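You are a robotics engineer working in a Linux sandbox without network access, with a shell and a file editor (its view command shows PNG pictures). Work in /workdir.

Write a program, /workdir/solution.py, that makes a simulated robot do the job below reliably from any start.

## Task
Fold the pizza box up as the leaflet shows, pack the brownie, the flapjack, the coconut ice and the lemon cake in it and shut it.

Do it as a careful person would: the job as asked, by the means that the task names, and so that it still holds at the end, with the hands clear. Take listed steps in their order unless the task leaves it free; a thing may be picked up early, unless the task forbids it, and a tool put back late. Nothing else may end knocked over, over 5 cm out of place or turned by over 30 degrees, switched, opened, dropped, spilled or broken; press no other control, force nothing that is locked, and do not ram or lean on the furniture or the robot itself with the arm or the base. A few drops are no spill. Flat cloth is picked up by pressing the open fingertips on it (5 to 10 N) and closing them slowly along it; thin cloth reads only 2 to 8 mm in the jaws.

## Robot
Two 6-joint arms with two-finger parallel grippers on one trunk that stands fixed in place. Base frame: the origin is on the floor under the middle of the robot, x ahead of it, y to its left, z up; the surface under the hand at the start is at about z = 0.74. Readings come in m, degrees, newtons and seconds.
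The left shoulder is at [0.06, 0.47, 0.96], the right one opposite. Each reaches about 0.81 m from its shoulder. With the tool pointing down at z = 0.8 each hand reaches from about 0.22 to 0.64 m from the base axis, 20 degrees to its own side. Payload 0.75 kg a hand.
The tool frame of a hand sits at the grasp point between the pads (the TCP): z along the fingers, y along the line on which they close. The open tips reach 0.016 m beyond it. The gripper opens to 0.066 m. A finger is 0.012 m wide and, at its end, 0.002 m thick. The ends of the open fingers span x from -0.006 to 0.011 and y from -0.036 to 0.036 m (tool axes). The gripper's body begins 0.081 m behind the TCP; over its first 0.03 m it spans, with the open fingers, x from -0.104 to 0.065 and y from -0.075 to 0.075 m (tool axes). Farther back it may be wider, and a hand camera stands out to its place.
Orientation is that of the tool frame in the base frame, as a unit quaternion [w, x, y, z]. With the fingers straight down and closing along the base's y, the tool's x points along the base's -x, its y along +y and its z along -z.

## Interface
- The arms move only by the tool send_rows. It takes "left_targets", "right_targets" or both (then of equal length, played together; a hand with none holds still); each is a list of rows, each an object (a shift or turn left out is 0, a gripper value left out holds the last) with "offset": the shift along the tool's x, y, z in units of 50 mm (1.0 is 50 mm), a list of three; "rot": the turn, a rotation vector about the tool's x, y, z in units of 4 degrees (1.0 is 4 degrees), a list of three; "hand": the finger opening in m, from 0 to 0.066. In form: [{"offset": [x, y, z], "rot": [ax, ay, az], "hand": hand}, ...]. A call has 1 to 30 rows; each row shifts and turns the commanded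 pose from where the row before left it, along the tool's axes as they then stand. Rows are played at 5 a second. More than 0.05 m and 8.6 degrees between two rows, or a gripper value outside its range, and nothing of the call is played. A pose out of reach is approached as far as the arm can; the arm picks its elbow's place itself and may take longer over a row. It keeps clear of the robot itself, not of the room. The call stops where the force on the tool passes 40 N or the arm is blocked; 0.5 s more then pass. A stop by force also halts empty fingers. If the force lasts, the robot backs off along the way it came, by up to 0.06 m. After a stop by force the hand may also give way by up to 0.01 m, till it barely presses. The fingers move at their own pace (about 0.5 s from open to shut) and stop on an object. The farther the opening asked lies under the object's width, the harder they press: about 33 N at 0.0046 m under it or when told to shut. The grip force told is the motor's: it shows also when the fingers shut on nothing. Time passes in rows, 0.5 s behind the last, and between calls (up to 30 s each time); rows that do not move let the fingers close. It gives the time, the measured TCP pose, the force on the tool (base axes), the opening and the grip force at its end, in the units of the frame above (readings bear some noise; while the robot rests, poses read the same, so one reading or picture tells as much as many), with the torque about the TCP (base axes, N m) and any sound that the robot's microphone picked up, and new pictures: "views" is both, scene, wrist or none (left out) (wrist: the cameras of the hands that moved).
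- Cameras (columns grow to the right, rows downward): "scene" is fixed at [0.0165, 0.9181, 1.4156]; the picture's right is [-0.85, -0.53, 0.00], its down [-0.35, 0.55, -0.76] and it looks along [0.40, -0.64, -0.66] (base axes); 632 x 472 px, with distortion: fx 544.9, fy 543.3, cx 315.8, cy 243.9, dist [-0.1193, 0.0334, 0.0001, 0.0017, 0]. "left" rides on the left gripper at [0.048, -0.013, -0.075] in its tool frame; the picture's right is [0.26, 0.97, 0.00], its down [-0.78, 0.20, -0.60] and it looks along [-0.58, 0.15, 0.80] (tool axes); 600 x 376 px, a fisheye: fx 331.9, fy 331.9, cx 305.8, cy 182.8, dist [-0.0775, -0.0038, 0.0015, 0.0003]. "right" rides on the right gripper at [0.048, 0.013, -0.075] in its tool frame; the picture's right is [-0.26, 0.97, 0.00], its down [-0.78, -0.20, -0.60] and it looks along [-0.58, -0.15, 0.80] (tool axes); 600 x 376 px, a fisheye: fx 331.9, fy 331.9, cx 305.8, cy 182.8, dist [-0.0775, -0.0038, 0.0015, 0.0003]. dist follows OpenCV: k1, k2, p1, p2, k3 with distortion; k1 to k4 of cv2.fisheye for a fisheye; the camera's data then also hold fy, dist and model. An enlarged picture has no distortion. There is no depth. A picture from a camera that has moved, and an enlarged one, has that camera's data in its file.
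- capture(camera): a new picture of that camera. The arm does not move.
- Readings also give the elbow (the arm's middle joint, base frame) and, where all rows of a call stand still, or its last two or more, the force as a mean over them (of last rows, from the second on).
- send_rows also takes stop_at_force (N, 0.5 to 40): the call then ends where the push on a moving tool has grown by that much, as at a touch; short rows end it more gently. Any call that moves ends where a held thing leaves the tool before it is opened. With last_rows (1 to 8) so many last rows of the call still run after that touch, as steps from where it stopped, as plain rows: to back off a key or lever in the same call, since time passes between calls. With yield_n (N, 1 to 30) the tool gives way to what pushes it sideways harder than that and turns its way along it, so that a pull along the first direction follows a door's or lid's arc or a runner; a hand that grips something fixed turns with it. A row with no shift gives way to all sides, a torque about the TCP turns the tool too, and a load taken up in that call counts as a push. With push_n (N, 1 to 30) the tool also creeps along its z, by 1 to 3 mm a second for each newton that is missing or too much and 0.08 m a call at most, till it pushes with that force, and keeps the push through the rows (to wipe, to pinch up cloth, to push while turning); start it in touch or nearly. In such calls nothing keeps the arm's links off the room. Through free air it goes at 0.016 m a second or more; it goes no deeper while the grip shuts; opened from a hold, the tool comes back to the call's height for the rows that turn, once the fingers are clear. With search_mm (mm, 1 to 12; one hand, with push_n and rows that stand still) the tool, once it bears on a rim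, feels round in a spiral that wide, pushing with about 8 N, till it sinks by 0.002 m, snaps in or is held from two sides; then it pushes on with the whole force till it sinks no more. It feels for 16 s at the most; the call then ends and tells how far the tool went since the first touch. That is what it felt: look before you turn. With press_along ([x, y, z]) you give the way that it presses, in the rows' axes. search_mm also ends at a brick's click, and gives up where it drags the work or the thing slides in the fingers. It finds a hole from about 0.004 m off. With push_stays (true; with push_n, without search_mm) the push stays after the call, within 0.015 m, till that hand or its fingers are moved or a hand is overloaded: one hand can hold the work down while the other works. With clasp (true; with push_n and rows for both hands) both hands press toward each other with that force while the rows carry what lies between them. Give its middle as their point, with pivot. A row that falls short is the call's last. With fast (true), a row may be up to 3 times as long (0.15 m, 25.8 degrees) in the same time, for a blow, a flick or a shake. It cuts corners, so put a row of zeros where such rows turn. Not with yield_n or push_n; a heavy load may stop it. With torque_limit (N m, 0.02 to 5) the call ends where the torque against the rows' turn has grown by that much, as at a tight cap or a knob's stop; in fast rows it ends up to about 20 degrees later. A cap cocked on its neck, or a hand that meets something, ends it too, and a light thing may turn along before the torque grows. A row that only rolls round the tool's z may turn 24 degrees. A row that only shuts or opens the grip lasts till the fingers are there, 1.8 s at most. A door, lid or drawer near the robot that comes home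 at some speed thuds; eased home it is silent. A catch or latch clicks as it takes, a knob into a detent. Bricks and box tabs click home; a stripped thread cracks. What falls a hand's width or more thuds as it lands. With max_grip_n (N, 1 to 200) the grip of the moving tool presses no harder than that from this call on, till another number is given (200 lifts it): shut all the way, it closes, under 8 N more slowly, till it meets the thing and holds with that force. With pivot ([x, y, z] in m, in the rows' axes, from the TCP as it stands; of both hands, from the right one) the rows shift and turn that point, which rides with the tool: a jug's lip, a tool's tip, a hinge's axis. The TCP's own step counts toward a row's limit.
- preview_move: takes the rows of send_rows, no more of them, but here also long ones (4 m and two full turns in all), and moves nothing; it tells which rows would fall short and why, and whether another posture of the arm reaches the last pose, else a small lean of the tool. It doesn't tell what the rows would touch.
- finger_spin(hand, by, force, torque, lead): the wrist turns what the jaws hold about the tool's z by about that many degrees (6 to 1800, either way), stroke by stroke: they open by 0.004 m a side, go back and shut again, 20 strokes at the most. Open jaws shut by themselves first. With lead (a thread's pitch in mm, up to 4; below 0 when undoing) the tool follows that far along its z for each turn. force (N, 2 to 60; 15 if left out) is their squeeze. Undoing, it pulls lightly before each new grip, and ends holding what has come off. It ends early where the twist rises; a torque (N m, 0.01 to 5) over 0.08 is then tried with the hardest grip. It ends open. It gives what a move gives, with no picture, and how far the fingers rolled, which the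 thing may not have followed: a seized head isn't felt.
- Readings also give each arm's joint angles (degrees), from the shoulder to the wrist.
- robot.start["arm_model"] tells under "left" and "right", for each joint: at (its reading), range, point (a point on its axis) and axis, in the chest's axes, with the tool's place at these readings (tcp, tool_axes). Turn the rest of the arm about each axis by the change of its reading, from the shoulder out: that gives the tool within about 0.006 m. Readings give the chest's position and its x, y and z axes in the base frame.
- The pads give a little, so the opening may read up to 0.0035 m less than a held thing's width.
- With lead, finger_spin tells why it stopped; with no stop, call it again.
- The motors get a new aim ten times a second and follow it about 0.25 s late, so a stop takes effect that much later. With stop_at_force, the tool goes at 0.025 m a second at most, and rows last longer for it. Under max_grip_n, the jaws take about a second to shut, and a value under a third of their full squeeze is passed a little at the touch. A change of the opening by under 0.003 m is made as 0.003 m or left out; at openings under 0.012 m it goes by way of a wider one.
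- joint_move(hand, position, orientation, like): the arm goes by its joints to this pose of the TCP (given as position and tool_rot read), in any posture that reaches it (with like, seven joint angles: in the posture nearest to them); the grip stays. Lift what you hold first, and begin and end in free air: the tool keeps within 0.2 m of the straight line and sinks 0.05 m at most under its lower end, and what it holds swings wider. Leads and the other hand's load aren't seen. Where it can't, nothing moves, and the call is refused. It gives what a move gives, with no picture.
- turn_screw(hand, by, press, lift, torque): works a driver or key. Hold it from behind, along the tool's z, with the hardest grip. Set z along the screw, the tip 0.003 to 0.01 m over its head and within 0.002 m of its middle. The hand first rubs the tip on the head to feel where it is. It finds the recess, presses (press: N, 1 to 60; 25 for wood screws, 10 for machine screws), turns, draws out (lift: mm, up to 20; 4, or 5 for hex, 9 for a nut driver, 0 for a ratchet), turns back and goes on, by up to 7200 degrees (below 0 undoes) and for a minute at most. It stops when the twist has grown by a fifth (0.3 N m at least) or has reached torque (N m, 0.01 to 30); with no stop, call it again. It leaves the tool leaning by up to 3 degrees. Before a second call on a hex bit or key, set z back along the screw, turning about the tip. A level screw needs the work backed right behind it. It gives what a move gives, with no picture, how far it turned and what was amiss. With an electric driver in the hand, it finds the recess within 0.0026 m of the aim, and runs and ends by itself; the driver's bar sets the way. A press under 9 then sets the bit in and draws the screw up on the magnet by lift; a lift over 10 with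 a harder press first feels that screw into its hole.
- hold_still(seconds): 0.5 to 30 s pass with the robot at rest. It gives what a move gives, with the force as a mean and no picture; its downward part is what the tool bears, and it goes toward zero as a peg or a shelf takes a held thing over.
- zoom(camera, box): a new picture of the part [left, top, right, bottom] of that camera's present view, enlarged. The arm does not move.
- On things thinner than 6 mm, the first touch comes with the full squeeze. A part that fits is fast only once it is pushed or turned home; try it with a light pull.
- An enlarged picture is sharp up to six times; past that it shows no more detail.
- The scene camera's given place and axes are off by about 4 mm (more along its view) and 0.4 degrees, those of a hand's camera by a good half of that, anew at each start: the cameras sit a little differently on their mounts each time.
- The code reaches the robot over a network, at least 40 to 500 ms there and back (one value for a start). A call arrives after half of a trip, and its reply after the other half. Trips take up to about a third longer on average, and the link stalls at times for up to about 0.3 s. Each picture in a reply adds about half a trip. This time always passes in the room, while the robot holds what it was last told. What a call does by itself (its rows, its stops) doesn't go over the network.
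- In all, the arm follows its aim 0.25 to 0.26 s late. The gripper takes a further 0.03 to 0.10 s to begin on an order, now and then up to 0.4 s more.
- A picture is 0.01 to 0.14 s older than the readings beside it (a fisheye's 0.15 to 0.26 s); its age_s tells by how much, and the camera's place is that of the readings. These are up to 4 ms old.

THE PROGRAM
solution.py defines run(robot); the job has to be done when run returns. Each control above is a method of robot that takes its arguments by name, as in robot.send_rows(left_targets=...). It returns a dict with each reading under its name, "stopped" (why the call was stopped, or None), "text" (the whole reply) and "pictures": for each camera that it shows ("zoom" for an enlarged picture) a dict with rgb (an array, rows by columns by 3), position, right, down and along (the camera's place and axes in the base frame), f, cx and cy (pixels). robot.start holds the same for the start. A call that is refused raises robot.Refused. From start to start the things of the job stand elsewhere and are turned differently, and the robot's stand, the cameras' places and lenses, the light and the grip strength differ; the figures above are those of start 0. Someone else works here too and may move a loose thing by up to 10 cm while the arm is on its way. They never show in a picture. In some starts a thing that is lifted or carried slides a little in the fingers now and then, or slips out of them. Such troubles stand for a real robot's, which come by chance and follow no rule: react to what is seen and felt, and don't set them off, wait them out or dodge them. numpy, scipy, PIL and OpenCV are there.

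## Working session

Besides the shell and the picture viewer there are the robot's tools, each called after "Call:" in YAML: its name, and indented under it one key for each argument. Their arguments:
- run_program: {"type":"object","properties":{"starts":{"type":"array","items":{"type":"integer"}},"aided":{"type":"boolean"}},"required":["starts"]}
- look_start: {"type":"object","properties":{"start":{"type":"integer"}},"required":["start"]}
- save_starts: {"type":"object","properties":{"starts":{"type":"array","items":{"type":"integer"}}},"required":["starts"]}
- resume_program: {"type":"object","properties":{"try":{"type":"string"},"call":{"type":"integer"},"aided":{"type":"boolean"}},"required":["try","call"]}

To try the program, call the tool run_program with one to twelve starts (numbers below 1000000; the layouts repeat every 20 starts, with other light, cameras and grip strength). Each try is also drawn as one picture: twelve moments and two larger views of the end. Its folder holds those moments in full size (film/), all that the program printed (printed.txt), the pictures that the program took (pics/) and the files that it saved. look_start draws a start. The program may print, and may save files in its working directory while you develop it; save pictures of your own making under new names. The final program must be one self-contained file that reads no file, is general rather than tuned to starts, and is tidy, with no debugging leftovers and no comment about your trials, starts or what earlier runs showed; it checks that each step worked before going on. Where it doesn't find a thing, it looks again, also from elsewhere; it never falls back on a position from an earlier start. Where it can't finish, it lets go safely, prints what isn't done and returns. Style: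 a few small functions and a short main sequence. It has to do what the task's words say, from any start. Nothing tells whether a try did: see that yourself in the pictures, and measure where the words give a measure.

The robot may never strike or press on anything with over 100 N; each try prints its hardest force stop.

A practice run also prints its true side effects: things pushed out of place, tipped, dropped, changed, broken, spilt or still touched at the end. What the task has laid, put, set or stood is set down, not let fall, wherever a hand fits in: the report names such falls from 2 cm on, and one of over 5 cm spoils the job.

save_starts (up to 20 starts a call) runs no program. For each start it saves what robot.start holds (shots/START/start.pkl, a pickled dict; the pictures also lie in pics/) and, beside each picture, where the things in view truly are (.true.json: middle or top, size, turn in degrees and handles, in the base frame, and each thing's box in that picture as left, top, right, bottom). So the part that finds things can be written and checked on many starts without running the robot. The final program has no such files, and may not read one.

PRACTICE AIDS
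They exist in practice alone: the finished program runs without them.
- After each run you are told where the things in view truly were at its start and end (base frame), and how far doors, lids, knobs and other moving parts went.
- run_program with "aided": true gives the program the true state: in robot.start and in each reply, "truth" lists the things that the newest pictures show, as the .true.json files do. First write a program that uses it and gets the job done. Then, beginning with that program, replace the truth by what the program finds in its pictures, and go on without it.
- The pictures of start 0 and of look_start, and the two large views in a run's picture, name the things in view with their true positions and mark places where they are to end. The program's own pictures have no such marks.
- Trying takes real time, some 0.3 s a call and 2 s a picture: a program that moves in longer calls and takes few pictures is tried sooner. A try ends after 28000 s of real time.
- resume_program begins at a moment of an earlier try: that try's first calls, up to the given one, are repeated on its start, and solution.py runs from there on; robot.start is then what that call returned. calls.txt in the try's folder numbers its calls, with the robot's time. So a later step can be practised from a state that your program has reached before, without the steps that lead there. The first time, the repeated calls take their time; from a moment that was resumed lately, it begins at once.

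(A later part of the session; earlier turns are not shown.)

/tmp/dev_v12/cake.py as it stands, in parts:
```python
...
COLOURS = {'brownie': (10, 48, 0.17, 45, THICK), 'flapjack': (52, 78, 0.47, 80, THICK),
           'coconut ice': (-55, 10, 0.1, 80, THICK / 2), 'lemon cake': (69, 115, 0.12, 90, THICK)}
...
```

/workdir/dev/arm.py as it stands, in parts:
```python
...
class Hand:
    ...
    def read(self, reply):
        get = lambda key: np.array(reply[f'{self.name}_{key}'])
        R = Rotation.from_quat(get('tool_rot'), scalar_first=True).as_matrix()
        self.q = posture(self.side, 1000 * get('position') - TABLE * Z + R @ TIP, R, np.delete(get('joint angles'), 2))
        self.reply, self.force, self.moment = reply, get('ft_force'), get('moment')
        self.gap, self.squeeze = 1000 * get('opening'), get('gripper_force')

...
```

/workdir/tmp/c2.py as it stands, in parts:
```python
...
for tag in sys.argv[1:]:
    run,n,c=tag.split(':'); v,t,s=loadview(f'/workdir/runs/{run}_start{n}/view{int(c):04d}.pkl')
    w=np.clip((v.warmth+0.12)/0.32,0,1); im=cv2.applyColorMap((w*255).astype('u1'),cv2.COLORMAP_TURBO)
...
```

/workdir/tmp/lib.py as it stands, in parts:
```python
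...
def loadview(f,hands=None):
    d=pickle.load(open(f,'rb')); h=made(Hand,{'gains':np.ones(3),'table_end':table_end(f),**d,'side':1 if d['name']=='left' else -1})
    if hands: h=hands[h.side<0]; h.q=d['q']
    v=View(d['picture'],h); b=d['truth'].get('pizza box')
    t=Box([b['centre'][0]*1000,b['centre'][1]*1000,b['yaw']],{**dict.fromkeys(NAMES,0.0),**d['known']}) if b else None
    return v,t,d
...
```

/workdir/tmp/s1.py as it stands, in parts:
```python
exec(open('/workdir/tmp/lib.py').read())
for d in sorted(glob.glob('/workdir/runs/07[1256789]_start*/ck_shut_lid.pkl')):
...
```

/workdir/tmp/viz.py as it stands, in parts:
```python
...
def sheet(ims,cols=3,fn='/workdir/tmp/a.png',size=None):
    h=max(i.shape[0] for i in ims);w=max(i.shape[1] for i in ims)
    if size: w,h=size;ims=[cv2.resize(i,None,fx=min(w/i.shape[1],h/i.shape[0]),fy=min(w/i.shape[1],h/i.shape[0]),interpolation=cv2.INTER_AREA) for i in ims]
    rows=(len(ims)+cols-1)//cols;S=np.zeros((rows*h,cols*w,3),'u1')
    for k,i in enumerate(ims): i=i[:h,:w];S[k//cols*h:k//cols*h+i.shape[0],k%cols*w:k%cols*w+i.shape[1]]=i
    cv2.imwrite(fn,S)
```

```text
truly, at the start (base frame, m): pizza box middle [0.404, 0.283, 0.741], turned -12.0 degrees; brownie middle [0.478, -0.174, 0.759], turned -91.0 degrees; pizza box inside top [0.404, 0.285, 0.743], turned -12.0 degrees; flapjack middle [0.479, -0.088, 0.759], turned -89.0 degrees; coconut ice middle [0.378, -0.174, 0.759], turned -87.0 degrees; lemon cake middle [0.379, -0.088, 0.759], turned -90.0 degrees; pizza box front wall middle [0.38, 0.168, 0.741], turned to -0.0 degrees (shut 90.0, open 0.0); pizza box wall top middle [0.374, 0.14, 0.741], turned to -0.0 degrees (shut 90.0, open 0.0); pizza box left front ear middle [0.27, 0.191, 0.741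], turned to -0.0 degrees (shut 90.0, open 0.0); pizza box inner wall middle [0.368, 0.112, 0.741], turned to 0.0 degrees (shut 90.0, open 0.0); pizza box left side middle [0.294, 0.306, 0.741], turned to 0.0 degrees (shut 90.0, open 0.0); pizza box right front ear middle [0.49, 0.146, 0.741], turned to -0.0 degrees (shut 90.0, open 0.0); pizza box right side middle [0.514, 0.261, 0.741], turned to 0.0 degrees (shut 90.0, open 0.0); pizza box back wall middle [0.428, 0.398, 0.741], turned to -0.0 degrees (shut 90.0, open 0.0); pizza box left back ear middle [0.318, 0.42, 0.741], turned to 0.0 degrees (shut 90.0, open 0.0); pizza box right back ear middle [0.537, 0.375, 0.741], turned to 0.0 degrees (shut 90.0, open 0.0)
truly, at the end (base frame, m): pizza box middle [0.294, 0.052, 0.741], turned 6.0 degrees; feeding bottle middle [0.49, -0.63, 0.793], turned -90.0 degrees; pizza box back wall middle [0.284, 0.145, 0.767], turned to 87.7 degrees (shut 90.0, open 0.0); square cake slab middle [0.428, -0.131, 0.744], turned -90.0 degrees; feeding bottle middle [0.49, -0.72, 0.793], turned -110.0 degrees; pizza box wall top middle [0.304, -0.036, 0.793], turned to 77.0 degrees (shut 90.0, open 0.0); pizza box lid middle [0.293, 0.059, 0.79], turned to 94.1 degrees (shut 90.0, open 0.0); pizza box front wall middle [0.304, -0.039, 0.767], turned to 89.6 degrees (shut 90.0, open 0.0); pizza box inner wall middle [0.303, -0.032, 0.769], turned to 102.0 degrees (shut 90.0, open 0.0); pizza box right lid wing middle [0.375, 0.066, 0.77], turned to 90.6 degrees (shut 90.0, open 0.0); pizza box right side middle [0.38, 0.062, 0.767], turned to 89.5 degrees (shut 90.0, open 0.0)
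truly, parts that move: pizza box front wall turns from 90 (shut) to 0 (open) degrees: -0 at the start, -1.8 to 93.6 on the way, 89.6 at the end; pizza box wall top turns from 90 (shut) to 0 (open) degrees: -0 at the start, -0.2 to 80.7 on the way, 77 at the end; pizza box left front ear turns from 90 (shut) to 0 (open) degrees: -0 at the start, -9.5 to 141.9 on the way, 89.6 at the end; pizza box inner wall turns from 90 (shut) to 0 (open) degrees: 0 at the start, -0.1 to 145.2 on the way, 102 at the end; pizza box left side turns from 90 (shut) to 0 (open) degrees: 0 at the start, 0 to 139.2 on the way, 89.5 at the end; pizza box right front ear turns from 90 (shut) to 0 (open) degrees: -0 at the start, -5.1 to 142.4 on the way, 89.6 at the end; pizza box right side turns from 90 (shut) to 0 (open) degrees: 0 at the start, 0 to 137.1 on the way, 89.5 at the end; pizza box back wall turns from 90 (shut) to 0 (open) degrees: -0 at the start, -0.6 to 90.7 on the way, 87.7 at the end

start 221: the program ran to its end; ended at 1672 s after 1067 calls; force stops 1, the hardest at 40 N; side effects: none; picture: runs/076_start221/film.png
truly, at the start (base frame, m): pizza box middle [0.352, 0.281, 0.741], turned -17.0 degrees; brownie middle [0.522, -0.01, 0.759], turned 0.0 degrees; pizza box inside top [0.353, 0.283, 0.743], turned -17.0 degrees; flapjack middle [0.436, -0.011, 0.759], turned 2.0 degrees; coconut ice middle [0.523, -0.11, 0.759], turned 4.0 degrees; lemon cake middle [0.437, -0.111, 0.759], turned 1.0 degrees; square cake slab middle [0.48, -0.061, 0.744], turned 1.0 degrees; pizza box front wall middle [0.319, 0.169, 0.741], turned to -0.0 degrees (shut 90.0, open 0.0); pizza box wall top middle [0.31, 0.141, 0.741], turned to -0.0 degrees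 (shut 90.0, open 0.0); pizza box right side middle [0.46, 0.249, 0.741], turned to 0.0 degrees (shut 90.0, open 0.0); pizza box inner wall middle [0.302, 0.114, 0.741], turned to 0.0 degrees (shut 90.0, open 0.0); pizza box right front ear middle [0.426, 0.136, 0.741], turned to -0.0 degrees (shut 90.0, open 0.0); pizza box left side middle [0.245, 0.313, 0.741], turned to 0.0 degrees (shut 90.0, open 0.0); pizza box left front ear middle [0.211, 0.201, 0.741], turned to -0.0 degrees (shut 90.0, open 0.0); pizza box back wall middle [0.386, 0.393, 0.741], turned to -0.0 degrees (shut 90.0, open 0.0); pizza box right back ear middle [0.493, 0.361, 0.741], turned to 0.0 degrees (shut 90.0, open 0.0)
truly, at the end (base frame, m): pizza box middle [0.315, 0.089, 0.741], turned -14.0 degrees; feeding bottle middle [0.44, -0.58, 0.793], turned -90.0 degrees; feeding bottle middle [0.44, -0.67, 0.793], turned -110.0 degrees; pizza box back wall middle [0.338, 0.178, 0.767], turned to 87.7 degrees (shut 90.0, open 0.0); pizza box left lid wing middle [0.239, 0.113, 0.769], turned to 97.0 degrees (shut 90.0, open 0.0); pizza box lid middle [0.317, 0.095, 0.789], turned to 94.3 degrees (shut 90.0, open 0.0); pizza box left side middle [0.231, 0.11, 0.767], turned to 89.6 degrees (shut 90.0, open 0.0); feeding bottle middle [0.44, -0.76, 0.793], turned -70.0 degrees; pizza box wall top middle [0.293, 0.003, 0.793], turned to 75.1 degrees (shut 90.0, open 0.0); pizza box right lid wing middle [0.395, 0.073, 0.769], turned to 91.4 degrees (shut 90.0, open 0.0)
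truly, parts that move: pizza box front wall turns from 90 (shut) to 0 (open) degrees: -0 at the start, -0.8 to 90.6 on the way, 89.7 at the end; pizza box wall top turns from 90 (shut) to 0 (open) degrees: -0 at the start, -0.2 to 80.1 on the way, 75.1 at the end; pizza box right side turns from 90 (shut) to 0 (open) degrees: 0 at the start, 0 to 135.6 on the way, 89.6 at the end; pizza box inner wall turns from 90 (shut) to 0 (open) degrees: 0 at the start, -0.1 to 149.2 on the way, 104.2 at the end; pizza box right front ear turns from 90 (shut) to 0 (open) degrees: -0 at the start, -3.2 to 140 on the way, 89.6 at the end; pizza box left side turns from 90 (shut) to 0 (open) degrees: 0 at the start, 0 to 136.2 on the way, 89.6 at the end; pizza box left front ear turns from 90 (shut) to 0 (open) degrees: -0 at the start, -3.8 to 141.1 on the way, 89.6 at the end; pizza box back wall turns from 90 (shut) to 0 (open) degrees: -0 at the start, -0.9 to 90.7 on the way, 87.7 at the end

start 222: the program ran to its end; ended at 1770 s after 1091 calls; force stops 0; side effects: none; picture: runs/076_start222/film.png
truly, at the start (base frame, m): pizza box middle [0.401, 0.159, 0.742], turned -8.0 degrees; brownie middle [0.351, -0.092, 0.759], turned 58.0 degrees; pizza box inside top [0.401, 0.161, 0.743], turned -8.0 degrees; flapjack middle [0.306, -0.165, 0.759], turned 60.0 degrees; coconut ice middle [0.436, -0.144, 0.759], turned 62.0 degrees; lemon cake middle [0.391, -0.218, 0.759], turned 59.0 degrees; square cake slab middle [0.371, -0.155, 0.744], turned 58.0 degrees; pizza box left side middle [0.29, 0.174, 0.742], turned to -0.0 degrees (shut 90.0, open 0.0); pizza box left front ear middle [0.274, 0.058, 0.742], turned to 0.0 degrees (shut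 90.0, open 0.0); pizza box front wall middle [0.386, 0.043, 0.742], turned to -0.0 degrees (shut 90.0, open 0.0); pizza box inner wall middle [0.378, -0.014, 0.742], turned to 0.0 degrees (shut 90.0, open 0.0); pizza box wall top middle [0.382, 0.014, 0.742], turned to -0.0 degrees (shut 90.0, open 0.0); pizza box left back ear middle [0.306, 0.29, 0.742], turned to 0.0 degrees (shut 90.0, open 0.0); pizza box back wall middle [0.417, 0.276, 0.742], turned to 0.0 degrees (shut 90.0, open 0.0); pizza box right side middle [0.512, 0.144, 0.742], turned to 0.0 degrees (shut 90.0, open 0.0); pizza box right front ear middle [0.497, 0.028, 0.742], turned to 0.0 degrees (shut 90.0, open 0.0)
truly, at the end (base frame, m): pizza box middle [0.319, 0.08, 0.741], turned -16.0 degrees; square cake slab middle [0.371, -0.155, 0.744], turned 58.0 degrees; feeding bottle middle [0.44, -0.68, 0.793], turned -90.0 degrees; pizza box back wall middle [0.346, 0.169, 0.767], turned to 87.7 degrees (shut 90.0, open 0.0); pizza box left lid wing middle [0.244, 0.107, 0.77], turned to 94.7 degrees (shut 90.0, open 0.0); pizza box left side middle [0.236, 0.104, 0.767], turned to 89.5 degrees (shut 90.0, open 0.0); pizza box lid middle [0.321, 0.087, 0.79], turned to 94.2 degrees (shut 90.0, open 0.0); feeding bottle middle [0.44, -0.77, 0.793], turned -110.0 degrees; pizza box wall top middle [0.295, -0.005, 0.793], turned to 75.0 degrees (shut 90.0, open 0.0); pizza box front wall middle [0.294, -0.008, 0.767], turned to 89.8 degrees (shut 90.0, open 0.0)
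truly, parts that move: pizza box left side turns from 90 (shut) to 0 (open) degrees: -0 at the start, -0 to 138 on the way, 89.5 at the end; pizza box left front ear turns from 90 (shut) to 0 (open) degrees: 0 at the start, -7.4 to 141 on the way, 89.6 at the end; pizza box front wall turns from 90 (shut) to 0 (open) degrees: -0 at the start, -0.7 to 90.6 on the way, 89.8 at the end; pizza box inner wall turns from 90 (shut) to 0 (open) degrees: 0 at the start, -0.1 to 145.2 on the way, 105.2 at the end; pizza box wall top turns from 90 (shut) to 0 (open) degrees: -0 at the start, -0.6 to 80.1 on the way, 75 at the end; pizza box left back ear turns from 90 (shut) to 0 (open) degrees: 0 at the start, -7.4 to 163.5 on the way, 89.6 at the end; pizza box back wall turns from 90 (shut) to 0 (open) degrees: 0 at the start, -1.3 to 90.7 on the way, 87.7 at the end; pizza box right side turns from 90 (shut) to 0 (open) degrees: 0 at the start, 0 to 135.5 on the way, 89.5 at the end

start 223: the program ran to its end; ended at 1747 s after 990 calls; force stops 0; side effects: none; picture: runs/076_start223/film.png
truly, at the start (base frame, m): pizza box middle [0.483, 0.297, 0.741], turned 21.0 degrees; brownie middle [0.426, -0.059, 0.759], turned 72.0 degrees; pizza box inside top [0.482, 0.298, 0.743], turned 21.0 degrees; flapjack middle [0.399, -0.14, 0.759], turned 73.0 degrees; coconut ice middle [0.521, -0.089, 0.759], turned 76.0 degrees; lemon cake middle [0.495, -0.171, 0.759], turned 72.0 degrees; pizza box left front ear middle [0.419, 0.147, 0.741], turned to -0.0 degrees (shut 90.0, open 0.0); pizza box left side middle [0.378, 0.257, 0.741], turned to 0.0 degrees (shut 90.0, open 0.0); pizza box front wall middle [0.524, 0.187, 0.741], turned to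 -0.0 degrees (shut 90.0, open 0.0); pizza box wall top middle [0.534, 0.16, 0.741], turned to -0.0 degrees (shut 90.0, open 0.0); pizza box inner wall middle [0.544, 0.133, 0.741], turned to 0.0 degrees (shut 90.0, open 0.0); square cake slab middle [0.46, -0.115, 0.744], turned 72.0 degrees; pizza box left back ear middle [0.337, 0.367, 0.741], turned to 0.0 degrees (shut 90.0, open 0.0); pizza box right front ear middle [0.629, 0.226, 0.741], turned to -0.0 degrees (shut 90.0, open 0.0); pizza box back wall middle [0.442, 0.407, 0.741], turned to -0.0 degrees (shut 90.0, open 0.0); pizza box right side middle [0.588, 0.336, 0.741], turned to 0.0 degrees (shut 90.0, open 0.0)
truly, at the end (base frame, m): pizza box middle [0.325, 0.087, 0.741], turned 0.0 degrees; pizza box back wall middle [0.325, 0.179, 0.767], turned to 87.7 degrees (shut 90.0, open 0.0); feeding bottle middle [0.54, -0.58, 0.793], turned -90.0 degrees; pizza box lid middle [0.325, 0.094, 0.789], turned to 94.3 degrees (shut 90.0, open 0.0); feeding bottle middle [0.54, -0.67, 0.793], turned -110.0 degrees; pizza box left lid wing middle [0.245, 0.091, 0.769], turned to 95.2 degrees (shut 90.0, open 0.0); square cake slab middle [0.46, -0.115, 0.744], turned 72.0 degrees; pizza box left side middle [0.238, 0.087, 0.767], turned to 89.6 degrees (shut 90.0, open 0.0); pizza box right side middle [0.412, 0.087, 0.767], turned to 89.6 degrees (shut 90.0, open 0.0); pizza box wall top middle [0.325, -0.002, 0.793], turned to 76.0 degrees (shut 90.0, open 0.0)
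truly, parts that move: pizza box left front ear turns from 90 (shut) to 0 (open) degrees: -0 at the start, -3.6 to 142.4 on the way, 89.6 at the end; pizza box left side turns from 90 (shut) to 0 (open) degrees: 0 at the start, 0 to 136.3 on the way, 89.6 at the end; pizza box front wall turns from 90 (shut) to 0 (open) degrees: -0 at the start, -2.8 to 93.3 on the way, 89.6 at the end; pizza box wall top turns from 90 (shut) to 0 (open) degrees: -0 at the start, -0.3 to 80.2 on the way, 76 at the end; pizza box inner wall turns from 90 (shut) to 0 (open) degrees: 0 at the start, 0 to 147.2 on the way, 103.1 at the end; pizza box left back ear turns from 90 (shut) to 0 (open) degrees: 0 at the start, -3.5 to 163.6 on the way, 89.8 at the end; pizza box right front ear turns from 90 (shut) to 0 (open) degrees: -0 at the start, -3.4 to 140.4 on the way, 89.6 at the end; pizza box back wall turns from 90 (shut) to 0 (open) degrees: -0 at the start, -1.4 to 90.7 on the way, 87.7 at the end

start 225: the program ran to its end; ended at 1634 s after 1032 calls; force stops 0; side effects: none; picture: runs/076_start225/film.png
truly, at the start (base frame, m): pizza box middle [0.361, 0.29, 0.741], turned -7.0 degrees; brownie middle [0.432, -0.156, 0.759], turned -169.0 degrees; pizza box inside top [0.362, 0.291, 0.743], turned -7.0 degrees; flapjack middle [0.516, -0.14, 0.759], turned -168.0 degrees; coconut ice middle [0.412, -0.058, 0.759], turned -165.0 degrees; lemon cake middle [0.497, -0.041, 0.759], turned -169.0 degrees; pizza box front wall middle [0.348, 0.173, 0.741], turned to -0.0 degrees (shut 90.0, open 0.0); pizza box wall top middle [0.344, 0.145, 0.741], turned to -0.0 degrees (shut 90.0, open 0.0); pizza box inner wall middle [0.341, 0.116, 0.741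], turned to 0.0 degrees (shut 90.0, open 0.0); pizza box left front ear middle [0.236, 0.186, 0.741], turned to -0.0 degrees (shut 90.0, open 0.0); pizza box right front ear middle [0.459, 0.16, 0.741], turned to -0.0 degrees (shut 90.0, open 0.0); pizza box left side middle [0.25, 0.303, 0.741], turned to 0.0 degrees (shut 90.0, open 0.0); pizza box right side middle [0.473, 0.276, 0.741], turned to 0.0 degrees (shut 90.0, open 0.0); square cake slab middle [0.464, -0.099, 0.744], turned -169.0 degrees; pizza box back wall middle [0.375, 0.406, 0.741], turned to -0.0 degrees (shut 90.0, open 0.0); pizza box left back ear middle [0.264, 0.419, 0.741], turned to 0.0 degrees (shut 90.0, open 0.0)
truly, at the end (base frame, m): pizza box middle [0.29, 0.072, 0.741], turned 7.0 degrees; feeding bottle middle [0.49, -0.58, 0.793], turned -90.0 degrees; pizza box back wall middle [0.279, 0.164, 0.767], turned to 87.7 degrees (shut 90.0, open 0.0); feeding bottle middle [0.49, -0.67, 0.793], turned -110.0 degrees; pizza box lid middle [0.289, 0.079, 0.789], turned to 94.5 degrees (shut 90.0, open 0.0); square cake slab middle [0.464, -0.099, 0.744], turned -169.0 degrees; pizza box right lid wing middle [0.371, 0.086, 0.769], turned to 90.4 degrees (shut 90.0, open 0.0); pizza box wall top middle [0.301, -0.016, 0.793], turned to 76.7 degrees (shut 90.0, open 0.0); pizza box right side middle [0.376, 0.083, 0.767], turned to 89.7 degrees (shut 90.0, open 0.0); pizza box front wall middle [0.301, -0.019, 0.767], turned to 89.7 degrees (shut 90.0, open 0.0); pizza box left side middle [0.204, 0.061, 0.767], turned to 89.7 degrees (shut 90.0, open 0.0); feeding bottle middle [0.49, -0.76, 0.793], turned -70.0 degrees; pizza box inner wall middle [0.301, -0.013, 0.769], turned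 to 103.5 degrees (shut 90.0, open 0.0); leaflet middle [0.681, 0.377, 0.873], turned -96.0 degrees
truly, parts that move: pizza box front wall turns from 90 (shut) to 0 (open) degrees: -0 at the start, -0.6 to 92.6 on the way, 89.7 at the end; pizza box wall top turns from 90 (shut) to 0 (open) degrees: -0 at the start, -0.8 to 80.2 on the way, 76.7 at the end; pizza box inner wall turns from 90 (shut) to 0 (open) degrees: 0 at the start, -0.3 to 144.5 on the way, 103.5 at the end; pizza box left front ear turns from 90 (shut) to 0 (open) degrees: -0 at the start, -4.3 to 140.7 on the way, 89.6 at the end; pizza box right front ear turns from 90 (shut) to 0 (open) degrees: -0 at the start, -9.9 to 139.9 on the way, 89.6 at the end; pizza box left side turns from 90 (shut) to 0 (open) degrees: 0 at the start, 0 to 136.7 on the way, 89.7 at the end; pizza box right side turns from 90 (shut) to 0 (open) degrees: 0 at the start, 0 to 138.9 on the way, 89.7 at the end; pizza box back wall turns from 90 (shut) to 0 (open) degrees: -0 at the start, -0.5 to 90.7 on the way, 87.7 at the end

start 226: the program ran to its end; ended at 1831 s after 1033 calls; force stops 2, the hardest at 41 N; side effects: none; picture: runs/076_start226/film.png
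truly, at the start (base frame, m): pizza box middle [0.29, 0.121, 0.741], turned -19.0 degrees; brownie middle [0.414, -0.094, 0.759], turned 24.0 degrees; pizza box inside top [0.29, 0.122, 0.743], turned -19.0 degrees; flapjack middle [0.336, -0.13, 0.759], turned 26.0 degrees; coconut ice middle [0.456, -0.185, 0.759], turned 28.0 degrees; lemon cake middle [0.378, -0.221, 0.759], turned 25.0 degrees; square cake slab middle [0.396, -0.157, 0.744], turned 25.0 degrees; pizza box front wall middle [0.252, 0.01, 0.741], turned to -0.0 degrees (shut 90.0, open 0.0); pizza box wall top middle [0.243, -0.018, 0.741], turned to -0.0 degrees (shut 90.0, open 0.0); pizza box left side middle [0.183, 0.156, 0.741], turned to 0.0 degrees (shut 90.0, open 0.0); pizza box right side middle [0.396, 0.085, 0.741], turned to 0.0 degrees (shut 90.0, open 0.0); pizza box inner wall middle [0.234, -0.045, 0.741], turned to 0.0 degrees (shut 90.0, open 0.0); pizza box right front ear middle [0.358, -0.026, 0.741], turned to -0.0 degrees (shut 90.0, open 0.0); pizza box back wall middle [0.327, 0.232, 0.741], turned to -0.0 degrees (shut 90.0, open 0.0); pizza box left back ear middle [0.221, 0.267, 0.741], turned to 0.0 degrees (shut 90.0, open 0.0); pizza box right back ear middle [0.433, 0.196, 0.741], turned to 0.0 degrees (shut 90.0, open 0.0)
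truly, at the end (base frame, m): pizza box middle [0.309, 0.048, 0.741], turned 8.0 degrees; square cake slab middle [0.396, -0.157, 0.744], turned 25.0 degrees; feeding bottle middle [0.44, -0.68, 0.793], turned -90.0 degrees; pizza box back wall middle [0.296, 0.14, 0.767], turned to 87.7 degrees (shut 90.0, open 0.0); pizza box wall top middle [0.322, -0.04, 0.793], turned to 77.2 degrees (shut 90.0, open 0.0); pizza box front wall middle [0.322, -0.043, 0.767], turned to 89.6 degrees (shut 90.0, open 0.0); pizza box lid middle [0.308, 0.055, 0.79], turned to 93.8 degrees (shut 90.0, open 0.0); pizza box inner wall middle [0.321, -0.036, 0.769], turned to 101.8 degrees (shut 90.0, open 0.0); feeding bottle middle [0.44, -0.77, 0.793], turned -110.0 degrees; pizza box right side middle [0.395, 0.06, 0.767], turned to 89.5 degrees (shut 90.0, open 0.0)
truly, parts that move: pizza box front wall turns from 90 (shut) to 0 (open) degrees: -0 at the start, -1 to 91.8 on the way, 89.6 at the end; pizza box wall top turns from 90 (shut) to 0 (open) degrees: -0 at the start, -0.2 to 80 on the way, 77.2 at the end; pizza box left side turns from 90 (shut) to 0 (open) degrees: 0 at the start, 0 to 134.6 on the way, 89.5 at the end; pizza box right side turns from 90 (shut) to 0 (open) degrees: 0 at the start, 0 to 136.3 on the way, 89.5 at the end; pizza box inner wall turns from 90 (shut) to 0 (open) degrees: 0 at the start, 0 to 145.8 on the way, 101.8 at the end; pizza box right front ear turns from 90 (shut) to 0 (open) degrees: -0 at the start, -4.1 to 140.2 on the way, 89.6 at the end; pizza box back wall turns from 90 (shut) to 0 (open) degrees: -0 at the start, -1.1 to 90.7 on the way, 87.7 at the end; pizza box left back ear turns from 90 (shut) to 0 (open) degrees: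 0 at the start, -2.5 to 163.4 on the way, 89.9 at the end
```

```bash
cd /workdir; grep -H -B4 -A4 'STOP .*passed its limit' runs/076_start2{16,20,21,26}/log.txt | sed 's/runs.076_start//; s/.log.txt//' | cut -c1-170; S=pack ./sum.sh 215 | sed 's/MOVED [a-z ]* \[[^]]*\]/M/g'
```

```text
216-l#740 @397,349,2 e-5,2,2 F-1,5,30 M-85,9 a9,7 g61.1/5
216-  share 1.0
216-l#741 @397,349,2 e-5,2,2 F-2,4,33 M-94,24 a9,9 g61.1/5
216-  share 1.0
216:  STOP 742 stopped in row 1 (left hand): the force on the tool passed its limit at 42 N (the readings
216-  STOPPED the left arm was held up
216-l#743 @392,351,4 e0,-1,0 F-1,0,2 M1,-2 a1,-1 g61.8/0
216-  reached 0 from 0
216-l#744 @397,349,2 e-4,1,1 F-9,5,23 M-56,14 a1,7 g56.9/5 [389,23,-2]
--
220-l#159 @288,306,1 e0,1,1 F-4,2,29 M-3,-93 a1,4 g62.0/4
220-  share 1.0
220-l#160 @288,306,1 e0,1,1 F-6,2,32 M1,-84 a4,3 g62.0/3
220-  share 1.0
220:  STOP 161 stopped in row 1 (left hand): the force on the tool passed its limit at 42 N (the readings
220-  STOPPED the left arm was held up
220-l#162 @289,307,3 e0,0,0 F0,1,0 M0,2 a1,-1 g61.0/0 [394,286,-11]
220-  reached 0 from 0
220-l#163 @288,306,2 e1,0,1 F0,1,20 M8,-50 a-2,-1 g56.0/10 [396,285,-11]
--
220-l#183 @295,305,2 e2,1,0 F-11,4,26 M1,-72 a2,-7 g58.9/13 [401,281,-13]
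220-l#184 @295,305,3 e4,1,0 F-11,4,22 M7,-62 a0,-13 g58.8/16 NS=2 [403,279,-14]
220-l#185 @295,305,4 e5,1,0 F-10,3,22 M-8,-63 a-3,-16 g58.8/16 NS=4 [404,279,-14]
220-l#186 @295,305,6 e5,0,-1 F-12,5,27 M-4,-76 a-2,-18 g58.6/16 NS=7
220:  STOP 187 stopped in row 1 (left hand): the force on the tool passed its limit at 40 N (the readings
220-  STOPPED the left arm was held up
220-l#188 @303,304,6 e1,0,0 F1,0,0 M0,3 a-2,-1 g58.9/0 NS=0 [408,278,-14]
220-  reached 8 from 0
220-l#189 @295,305,8 e6,-3,0 F-1,0,7 M-1,-21 a-5,-10 g51.4/0
--
221-l#631 @471,393,2 e3,-1,2 F17,0,30 M16,26 a-1,-4 g58.2/5
221-  share 0.8
221-l#632 @470,393,2 e2,-1,2 F17,-2,29 M2,7 a1,-1 g58.0/13 [375,152,2]
221-l#633 @470,393,2 e-2,-1,1 F19,-1,33 M15,82 a0,7 g58.0/21 [370,153,2]
221:  STOP 634 stopped in row 1 (left hand): the force on the tool passed its limit at 40 N (the readings
221-  STOPPED the left arm was held up
221-l#635 @467,392,4 e0,0,0 F-1,0,0 M-3,-2 a0,0 g58.4/0 [367,153,2]
221-  reached 0 from 0
221-l#636 @471,393,3 e-4,0,1 F3,-1,13 M-2,38 a1,7 g50.8/1 [367,152,2]
--
226-l#677 @298,347,2 e-1,1,1 F-8,0,34 M24,-80 a0,3 g59.7/5
226-  share 1.0
226-l#678 @298,347,2 e-1,1,1 F-7,0,37 M22,-77 a1,2 g59.7/5
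226-  share 0.9
226:  STOP 679 stopped in row 1 (left hand): the force on the tool passed its limit at 41 N (the readings
226-  STOPPED the left arm was held up
226-l#680 @296,348,3 e0,0,0 F0,0,1 M-3,-8 a0,-2 g60.1/1 [398,135,2]
226-  reached 0 from 0
226-l#681 @298,347,2 e-2,1,1 F-6,2,18 M9,-45 a1,0 g55.8/4 [399,135,2]
--
226-l#707 @303,347,6 e-1,2,1 F-13,1,29 M16,-82 a0,-1 g59.3/21 nw=11
226-l#708 @304,347,8 e-1,2,1 F-14,-1,29 M18,-81 a1,-1 g58.9/19 nw=17
226-l#709 @305,347,10 e-1,2,1 F-12,1,31 M28,-73 a3,-1 g58.1/18 nw=24
226-l#710 @306,347,12 e-1,2,1 F-12,0,31 M24,-57 a2,-2 g57.3/17 nw=31
226:  STOP 711 stopped in row 1 (left hand): the force on the tool passed its limit at 40 N (the readings
226-  STOPPED the left arm was held up
226-l#712 @307,350,14 e0,0,0 F2,-1,4 M-3,-16 a0,0 g46.8/0 nw=14 [403,134,1]
226-  reached 28 from 0
226-l#713 @312,347,13 e-5,3,2 F-6,4,16 M11,-22 a4,7 g47.2/0

#215
 pack: > [281,147,-8] > [301,117,-24] cake brow seen 936 414,-148,19,44 e7,2,0 M [0.257, 0.1, 0.754] 157.0 1 cake brow seen 950 264,99,14,66 e7,0,-1 cake flap seen 965 475,-86,19,45 e6,5,1 cake flap seen 969 475,-86,19,45 e6,5,1 M [0.318, 0.07, 0.757] 156.0 1 cake flap seen 981 329,78,14,66 e11,8,-1 cake coco seen 992 345,-78,19,45 e7,-1,-2 STOPslip STOPslip cake coco UNSEEN 1007 292,157,14,-23 e-1,69,25 cake lemo seen 1020 409,-20,19,44 e8,-2,0 M [0.344, 0.134, 0.755] -23.0 1 cake lemo seen 1032 353,133,14,68 e9,-1,0 @1036
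 shut_lid: e13,-7,0 B=91 lid=69(+4) lid=94(-9) fl=85(-27) nb=90(+7) fb=90(+7) @1083
```

```bash
cd /workdir && grep -A70 -- '--- shut_lid' runs/076_start213/log.txt | cut -c1-150 | tail -n +14 | head -40;  grep -B32 -A12 'STOP ' runs/076_start215/log.txt | tail -75 | cut -c1-150
```

```text
r#953 @298,-67,135 e-1,3,2 F2,2,0 M4,-3 a0,-2 g0.0/24 B=91 [318,54,-9]
l#954 @320,82,80 e0,-1,3 F-2,2,1 M5,1 a-2,1 g0.0/26 lid=67
r#955 @303,-35,163 e1,3,2 F-2,-3,-1 M-5,2 a-1,2 g50.0/0
r#956 @303,-35,163 e1,3,2 F-2,-2,-2 M6,3 a-4,1 g50.0/0
  seen 957 [318,54,-9] e7,2,1 n77,0 F=90 T=78 I=101 B=91 lid=67 fl=52(+4) NS=89 nw=93 nf=90 nb=97 FS=89 fw=90 ff=90 fb=97
r#958 @311,-37,109 e3,2,1 F1,2,2 M-1,0 a-3,0 g50.0/0
r#959 @311,-37,109 e2,1,2 F2,3,0 M0,-2 a0,-1 g50.0/0
r#960 @311,-37,109 e1,0,1 F3,4,-2 M-5,5 a0,0 g50.0/0
r#961 @313,-22,99 e-2,0,0 F-2,-2,0 M6,-4 a-1,-1 g53.0/0 B=88 lid=73 fb=94 [319,59,-9]
l#962 @344,190,32 e0,0,1 F1,-1,2 M-1,2 a0,1 g0.0/26 nb=94
l#963 @339,150,32 e1,3,1 F-2,4,2 M-1,5 a0,3 g0.0/26 B=91 lid=70 [319,58,-9]
r#964 @314,-17,96 e-4,2,1 F2,2,0 M-1,6 a0,-4 g43.0/0 fl=62
r#965 @315,-9,92 e-3,-1,-1 F-2,-5,1 M2,-1 a-2,0 g43.2/0 fl=70 [320,58,-9]
r#966 @316,-1,89 e-3,-1,0 F-2,-4,2 M-3,-2 a-2,0 g46.5/1 fl=86 [320,57,-9]
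r#967 @317,4,88 e-3,-1,0 F-3,-6,0 M-1,-1 a-2,1 g46.5/1 fl=95
r#968 @317,4,79 e-3,0,0 F0,-1,2 M-11,5 a-1,-1 g49.8/0 lid=74
r#969 @317,4,72 e-3,0,1 F0,-2,2 M-5,3 a0,0 g50.0/2 B=88 lid=78 fl=96 [320,57,-10]
r#970 @317,5,65 e-3,0,0 F0,-3,3 M-5,1 a0,2 g53.2/2 lid=82 fl=94
r#971 @315,-9,68 e-2,1,0 F2,2,-1 M0,-4 a-1,-2 g50.3/0 fl=92 [319,56,-10]
r#972 @313,-23,69 e-2,0,0 F1,4,-1 M-2,5 a1,0 g44.7/0
r#973 @311,-39,64 e-2,-1,1 F2,3,-1 M-3,3 a0,-1 g38.7/0 nb=90 lid=85 fb=90 [319,53,-10]
r#974 @310,-41,51 e-2,-3,-1 F0,-1,0 M4,-4 a-4,-1 g44.7/0
r#975 @311,-40,44 e-3,-5,-3 F-3,-6,2 M-2,4 a-9,3 g47.3/0 lid=88 fl=90 [319,54,-10]
r#976 @311,-37,38 e-2,-6,-2 F-3,-7,3 M4,9 a-8,2 g50.5/0 fl=95 [321,56,-10]
l#977 @347,210,72 e0,1,1 F3,-2,-1 M1,-4 a-1,2 g0.0/25 fl=93 [322,60,-10]
l#978 @280,410,270 e1,3,3 F2,1,0 M1,-5 a-3,-3 g66.0/0 [322,61,-10]
r#979 @311,-40,144 e-2,-1,0 F-1,0,-2 M-2,0 a0,0 g47.0/0 fl=90 [321,59,-10]
r#980 @280,-410,210 e2,1,4 F1,0,0 M0,1 a-2,-1 g66.0/0
l#981 @342,175,271 e-1,0,1 F-2,2,0 M-4,-4 a2,1 g66.0/0
l#982 @342,175,271 e-1,0,1 F-2,2,-1 M-3,-3 a2,1 g66.0/0
  seen 983 [321,59,-10] e-3,5,1 n193,0 F=90 T=78 I=101 B=87 lid=89(-4) fl=90(-32) NS=89 nw=92 nf=90 nb=89(+8) FS=89 fw=90 ff=90 fb=89(+8)
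l#984 @337,182,125 e2,2,1 F1,-1,1 M-1,1 a2,0 g66.0/0
l#985 @337,182,125 e2,3,0 F-1,-1,1 M3,3 a2,0 g66.0/0
  seen 986 [321,59,-10] e-1,5,1 n153,0 F=90 T=78 I=101 B=87 lid=89 fl=90(-32) NS=89 nw=92 nf=90 nb=89(+8) FS=89 fw=90 ff=90 fb=89(+8)
CKPT shut_lid 986 t1645
l#987 @280,410,270 e1,1,2 F1,0,1 M-5,-1 a-1,-3 g66.0/0
l#791 @333,415,125 e-1,2,0 F2,-1,-1 M4,3 a1,-2 g66.1/0
  seen 792 [382,158,-8] e8,-1,-1 n132,7 F=90 T=78 I=101 NS=90 nw=36 nf=90 nb=96 FS=89 fw=94 ff=90 fb=97
  room 20 28 [0,0]
l#793 @337,413,113 e-2,2,-1 F-1,-1,1 M1,5 a2,2 g66.1/0
l#794 @337,413,35 e-1,-1,1 F1,0,1 M-1,1 a3,3 g66.1/0
l#795 @337,413,2 e-1,-1,1 F-3,2,24 M7,-75 a2,-2 g65.5/0
l#796 @339,413,2 e0,-1,1 F-4,0,24 M1,-78 a0,-1 g60.3/0
l#797 @339,413,2 e2,-1,2 F-2,1,22 M5,-70 a-1,-2 g54.8/2
l#798 @344,412,4 e0,-1,1 F-4,0,23 M4,-75 a-2,-2 g49.9/1 nw=50
l#799 @347,412,6 e0,-1,1 F-3,-1,22 M-4,-64 a0,-1 g44.1/0 nw=66
l#800 @351,411,8 e0,-1,1 F-4,0,21 M1,-57 a-1,0 g38.0/0 nw=81
l#801 @354,411,10 e0,-1,1 F-4,1,24 M8,-44 a-1,0 g31.9/0 nw=95
l#802 @357,410,10 e1,-1,1 F-3,0,20 M5,-33 a0,4 g25.2/0 nw=110
l#803 @361,410,10 e0,-1,1 F-2,0,22 M8,-23 a0,1 g19.1/0 nw=125
l#804 @364,409,9 e-1,-1,1 F-4,0,22 M10,-9 a-2,4 g13.6/0 nw=141
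  STOP 805 stopped in row 1 (left hand): the held thing left the tool; the commanded pose is now the 
l#807 @366,409,7 e-3,-1,2 F-11,1,24 M9,24 a2,10 g9.9/0 nw=146
l#807 @366,409,7 e-3,-1,2 F-11,1,24 M9,24 a2,10 g9.9/0
  reached 146 from 35
l#808 @367,409,7 e-6,0,3 F-8,-1,17 M1,17 a3,17 g11.3/0 nw=140
l#809 @337,413,4 e-2,0,2 F0,0,12 M-2,-39 a0,2 g65.5/0 nw=85 [383,158,-9]
l#810 @337,413,108 e1,0,-1 F-1,0,-2 M1,-4 a2,-3 g65.8/0 [383,158,-8]
l#811 @426,400,125 e-1,1,1 F-2,0,0 M-2,-3 a2,-2 g65.8/0
l#812 @426,400,125 e0,1,2 F-3,0,0 M-2,-2 a2,-2 g65.8/0
  seen 813 [383,158,-8] e9,-1,-1 n135,4 F=90 T=78 I=101 NS=89 nw=85 nf=90 nb=96 FS=89 fw=94 ff=90 fb=97
-- flap
l#814 @441,479,125 e1,1,-1 F0,0,0 M1,4 a2,1 g65.8/0
l#815 @441,479,125 e2,1,-1 F0,0,0 M2,4 a0,-1 g65.8/0
--
r#967 @475,-86,47 e-1,0,-1 F5,4,-2 M-8,1 a-1,4 g66.1/0
r#968 @475,-86,47 e-1,0,-1 F5,4,-1 M-6,0 a-1,4 g66.1/0
  cake flap seen 969 475,-86,19,45 e6,5,1
r#970 @475,-86,47 e-1,0,0 F5,3,-2 M-6,4 a-1,4 g66.1/0
r#971 @475,-86,19 e-1,0,2 F0,1,2 M-4,3 a0,4 g66.1/0
r#972 @475,-86,19 e-3,-1,-2 F2,0,4 M-1,-5 a0,5 g43.5/6
r#973 @475,-86,19 e-3,-1,-2 F0,0,3 M-2,6 a0,6 g39.7/16
r#974 @327,77,78 e-6,1,0 F3,3,-2 M-6,-2 a0,3 g39.7/5
r#975 @327,77,78 e1,0,1 F-2,-3,0 M3,2 a0,2 g39.7/4
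  MOVED flapjack [0.319, 0.071, 0.822] [0.318, 0.07, 0.757] 156.0 1
r#976 @327,77,15 e1,-2,-1 F0,0,1 M-6,4 a-2,5 g39.7/4
r#977 @327,77,15 e1,-2,-1 F-2,-2,1 M0,-3 a-2,5 g55.7/0 [302,117,-23]
r#978 @327,77,44 e2,0,2 F0,0,-2 M2,-2 a1,0 g55.7/0
r#979 @313,45,84 e2,1,2 F1,4,0 M-2,4 a5,-1 g66.1/0
r#980 @313,45,84 e1,-1,1 F2,4,-1 M-3,0 a3,1 g66.1/0
  cake flap seen 981 329,78,14,66 e11,8,-1
r#982 @280,-410,210 e0,1,2 F2,0,1 M4,-7 a0,-3 g66.1/0
l#983 @333,172,218 e0,-1,0 F-1,2,0 M2,4 a-1,3 g66.1/0
l#984 @333,172,218 e0,-1,0 F-2,1,0 M1,1 a-1,3 g66.1/0
  seen 985 [302,117,-23] e7,0,0 n100,0 F=90 T=77 I=102 B=38 fl=52(+9) NS=89 nw=85(+8) nf=90 nb=96 FS=89 fw=94 ff=90 fb=97
l#986 @333,172,218 e0,-1,0 F-1,2,-1 M4,1 a-1,2 g66.1/0
l#987 @333,172,218 e0,-1,0 F-1,2,0 M3,3 a-3,2 g66.1/0
  seen 988 [302,117,-23] e8,-1,0 n97,0 F=90 T=77 I=102 B=38 fl=52(+9) NS=89 nw=85(+8) nf=90 nb=96 FS=89 fw=94 ff=90 fb=97
  room 14 5 ['left',24,0]
l#989 @348,-78,218 e-2,-1,-2 F-2,5,-1 M7,4 a0,3 g66.1/0
l#990 @348,-78,47 e-2,-1,1 F0,-1,1 M6,1 a-1,2 g66.1/0
l#991 @348,-78,47 e-1,-1,1 F0,0,1 M5,7 a-1,2 g66.1/0
  cake coco seen 992 345,-78,19,45 e7,-1,-2
l#993 @345,-78,47 e-1,-1,1 F2,-5,0 M-1,1 a2,1 g66.1/0
l#994 @345,-78,19 e-1,0,-2 F0,0,1 M6,0 a0,2 g66.1/0
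l#995 @345,-78,19 e-1,2,-4 F0,0,4 M4,-1 a1,4 g43.5/6
l#996 @345,-78,19 e-1,2,-5 F1,-3,2 M5,-4 a0,3 g40.0/11
  STOP 997 stopped in row 12 (left hand): the held thing left the tool; the commanded pose is now the
  STOP 999 stopped in row 8 (left hand): the held thing left the tool; the commanded pose is now the 
l#1001 @292,157,78 e0,-1,-2 F1,-3,-1 M-6,-1 a0,2 g36.8/0
l#1001 @292,157,78 e0,-1,-2 F1,-3,-1 M-6,-1 a0,2 g36.8/0
l#1001 @292,157,78 e0,-1,-2 F1,-3,-1 M-6,-1 a0,2 g36.8/0
l#1002 @292,157,15 e0,1,-1 F0,0,1 M-3,2 a0,0 g36.8/0
l#1003 @292,157,15 e0,1,-2 F0,0,1 M-7,2 a3,-1 g55.7/0
l#1004 @292,157,44 e1,-1,-2 F0,-1,-1 M-6,-7 a3,0 g55.7/0
l#1005 @278,125,84 e-1,-1,-1 F1,0,-1 M-4,-3 a1,2 g65.8/0
l#1006 @278,125,84 e-1,-2,0 F0,0,-2 M-2,-3 a1,2 g65.8/0
  cake coco UNSEEN 1007 292,157,14,-23 e-1,69,25
l#1008 @334,171,218 e0,-1,0 F3,-2,0 M5,3 a2,1 g65.8/0
l#1009 @334,171,218 e0,-1,0 F2,-3,0 M6,1 a1,1 g65.8/0
  seen 1010 [302,117,-23] e7,-1,0 n110,0 F=90 T=77 I=102 B=38 fl=52(+9) NS=89 nw=85(+8) nf=90 nb=96 FS=89 fw=94 ff=90 fb=97
```

```bash
cd /workdir && grep -n 'STOP ' runs/076_start215/log.txt | cut -c1-120; sed -n '/cake coco UNSEEN/,$p' runs/076_start215/log.txt | grep -v '^  seen\|room' | cut -c1-130 | sed -n '8,24p'; cat > tmp/pv.py <<'EOF'
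exec(open('/workdir/tmp/lib.py').read())
ims=[]
for tag in sys.argv[1:]:
    run,n,c=tag.split(':'); v,t,s=loadview(f'/workdir/runs/{run}_start{n}/view{int(c):04d}.pkl')
    im=np.clip(v.rgb,0,255)[...,::-1].astype('u1').copy(); cv2.putText(im,tag,(5,370),0,.6,(0,255,255),2); ims.append(im)
    print(tag,[(k[:4],s['truth'][k]['centre'],s['truth'][k]['tilt']) for k in COLOURS if k in s['truth']][2])
sheet(ims,3,size=(600,376))
EOF
python3 tmp/pv.py 076:215:992 076:215:1007 076:215:1010 076:215:1032 076:215:1035
```

```text
225:  STOP 207 stopped in row 1 (left hand): the held thing left the tool; the commanded pose is now the 
226:  STOP 208 stopped (left hand): the held thing left the tool; the commanded pose is now the measured 
623:  STOP 555 stopped in row 1 (left hand): the held thing left the tool; the commanded pose is now the 
798:  STOP 701 stopped in row 1 (left hand): the force on the tool passed its limit at 42 N (the readings
819:  STOP 716 stopped in row 1 (left hand): the force on the tool passed its limit at 41 N (the readings
894:  STOP 774 stopped in row 1 (left hand): the held thing left the tool; the commanded pose is now the 
928:  STOP 805 stopped in row 1 (left hand): the held thing left the tool; the commanded pose is now the 
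1149:  STOP 997 stopped in row 12 (left hand): the held thing left the tool; the commanded pose is now the
1150:  STOP 999 stopped in row 8 (left hand): the held thing left the tool; the commanded pose is now the 
l#1016 @410,-20,47 e-1,1,-3 F2,-2,-2 M1,2 a3,2 g65.8/0
l#1017 @410,-20,47 e-2,0,-2 F0,0,-2 M-1,-3 a3,3 g65.8/0
l#1018 @410,-20,47 e0,1,-1 F0,0,-1 M3,-1 a1,3 g65.8/0
l#1019 @410,-20,47 e0,0,0 F-1,1,-1 M4,-1 a1,2 g65.8/0
  cake lemo seen 1020 409,-20,19,44 e8,-2,0
l#1021 @409,-20,47 e2,1,1 F2,-3,-2 M3,4 a1,0 g65.8/0
l#1022 @409,-20,19 e0,2,0 F0,2,2 M-4,-1 a2,1 g65.8/0
l#1023 @409,-20,19 e-1,3,-2 F-2,3,2 M-4,-6 a6,3 g42.6/6
l#1024 @409,-20,19 e-2,2,-2 F0,0,0 M6,3 a3,2 g39.4/6
l#1025 @352,132,78 e0,1,-2 F2,-2,-2 M-5,2 a1,0 g39.4/5
l#1026 @352,132,78 e0,-1,1 F0,1,-2 M-6,-5 a0,1 g39.4/5
  MOVED lemon cake [0.345, 0.133, 0.82] [0.344, 0.134, 0.755] -23.0 1
l#1027 @352,132,15 e-1,1,0 F-1,0,1 M2,9 a3,1 g39.4/5
l#1028 @352,132,15 e0,0,-1 F-1,0,1 M5,1 a3,0 g56.3/0
l#1029 @352,132,44 e0,0,-1 F-1,1,-2 M-8,-4 a1,0 g56.3/0
l#1030 @338,100,84 e-1,1,-2 F0,0,-1 M-3,-7 a3,2 g66.1/0
l#1031 @338,100,84 e-1,0,-1 F0,0,-2 M-2,-4 a3,2 g66.1/0
076:215:992 ('coco', [0.338, -0.077, 0.759], 0)
076:215:1007 ('coco', [0.293, 0.088, 0.775], 0)
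076:215:1010 ('coco', [0.293, 0.088, 0.775], 0)
076:215:1032 ('coco', [0.293, 0.087, 0.775], 0)Traceback (most recent call last):
  File "/workdir/tmp/pv.py", line 4, in <module>
    run,n,c=tag.split(':'); v,t,s=loadview(f'/workdir/runs/{run}_start{n}/view{int(c):04d}.pkl')
                                  ~~~~~~~~^^^^^^^^^^^^^^^^^^^^^^^^^^^^^^^^^^^^^^^^^^^^^^^^^^^^^^
  File "<string>", line 12, in loadview
FileNotFoundError: [Errno 2] No such file or directory: '/workdir/runs/076_start215/view1035.pkl'
```

View /workdir/tmp/a.png

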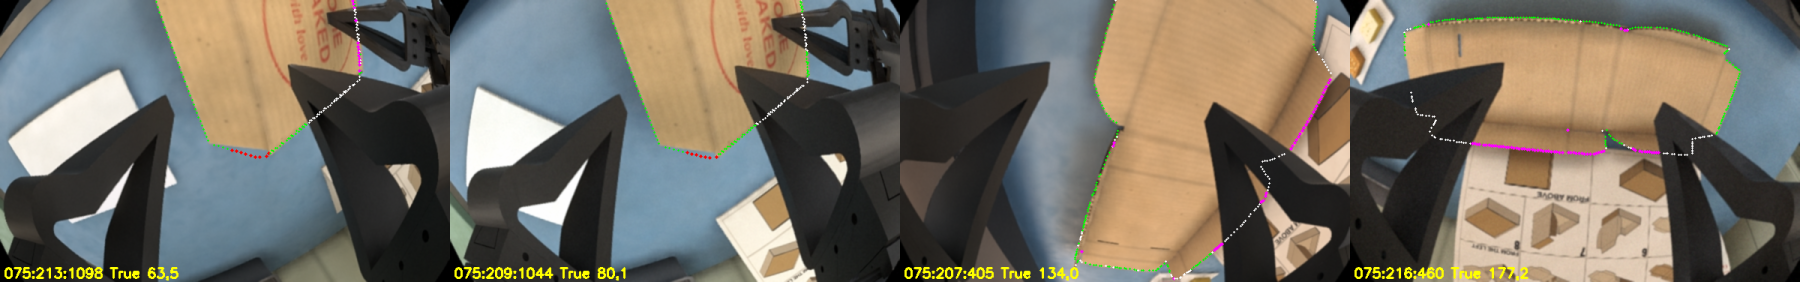

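```bash
cd /workdir && python3 tmp/pv.py 076:215:992 076:215:1007 076:215:1032; sed -n 995,1002p runs/076_start215/calls.txt; cat runs/076_start215/printed.txt | tail -5 | cut -c1-300
```

```text
076:215:992 ('coco', [0.338, -0.077, 0.759], 0)
076:215:1007 ('coco', [0.293, 0.088, 0.775], 0)
076:215:1032 ('coco', [0.293, 0.087, 0.775], 0)
995 1589.7 s send_rows
996 1591.3 s send_rows
997 1594.7 s send_rows
998 1595.5 s joint_move
999 1597.8 s send_rows
1000 1598.7 s joint_move
1001 1599.7 s send_rows
1002 1601.9 s send_rows
```

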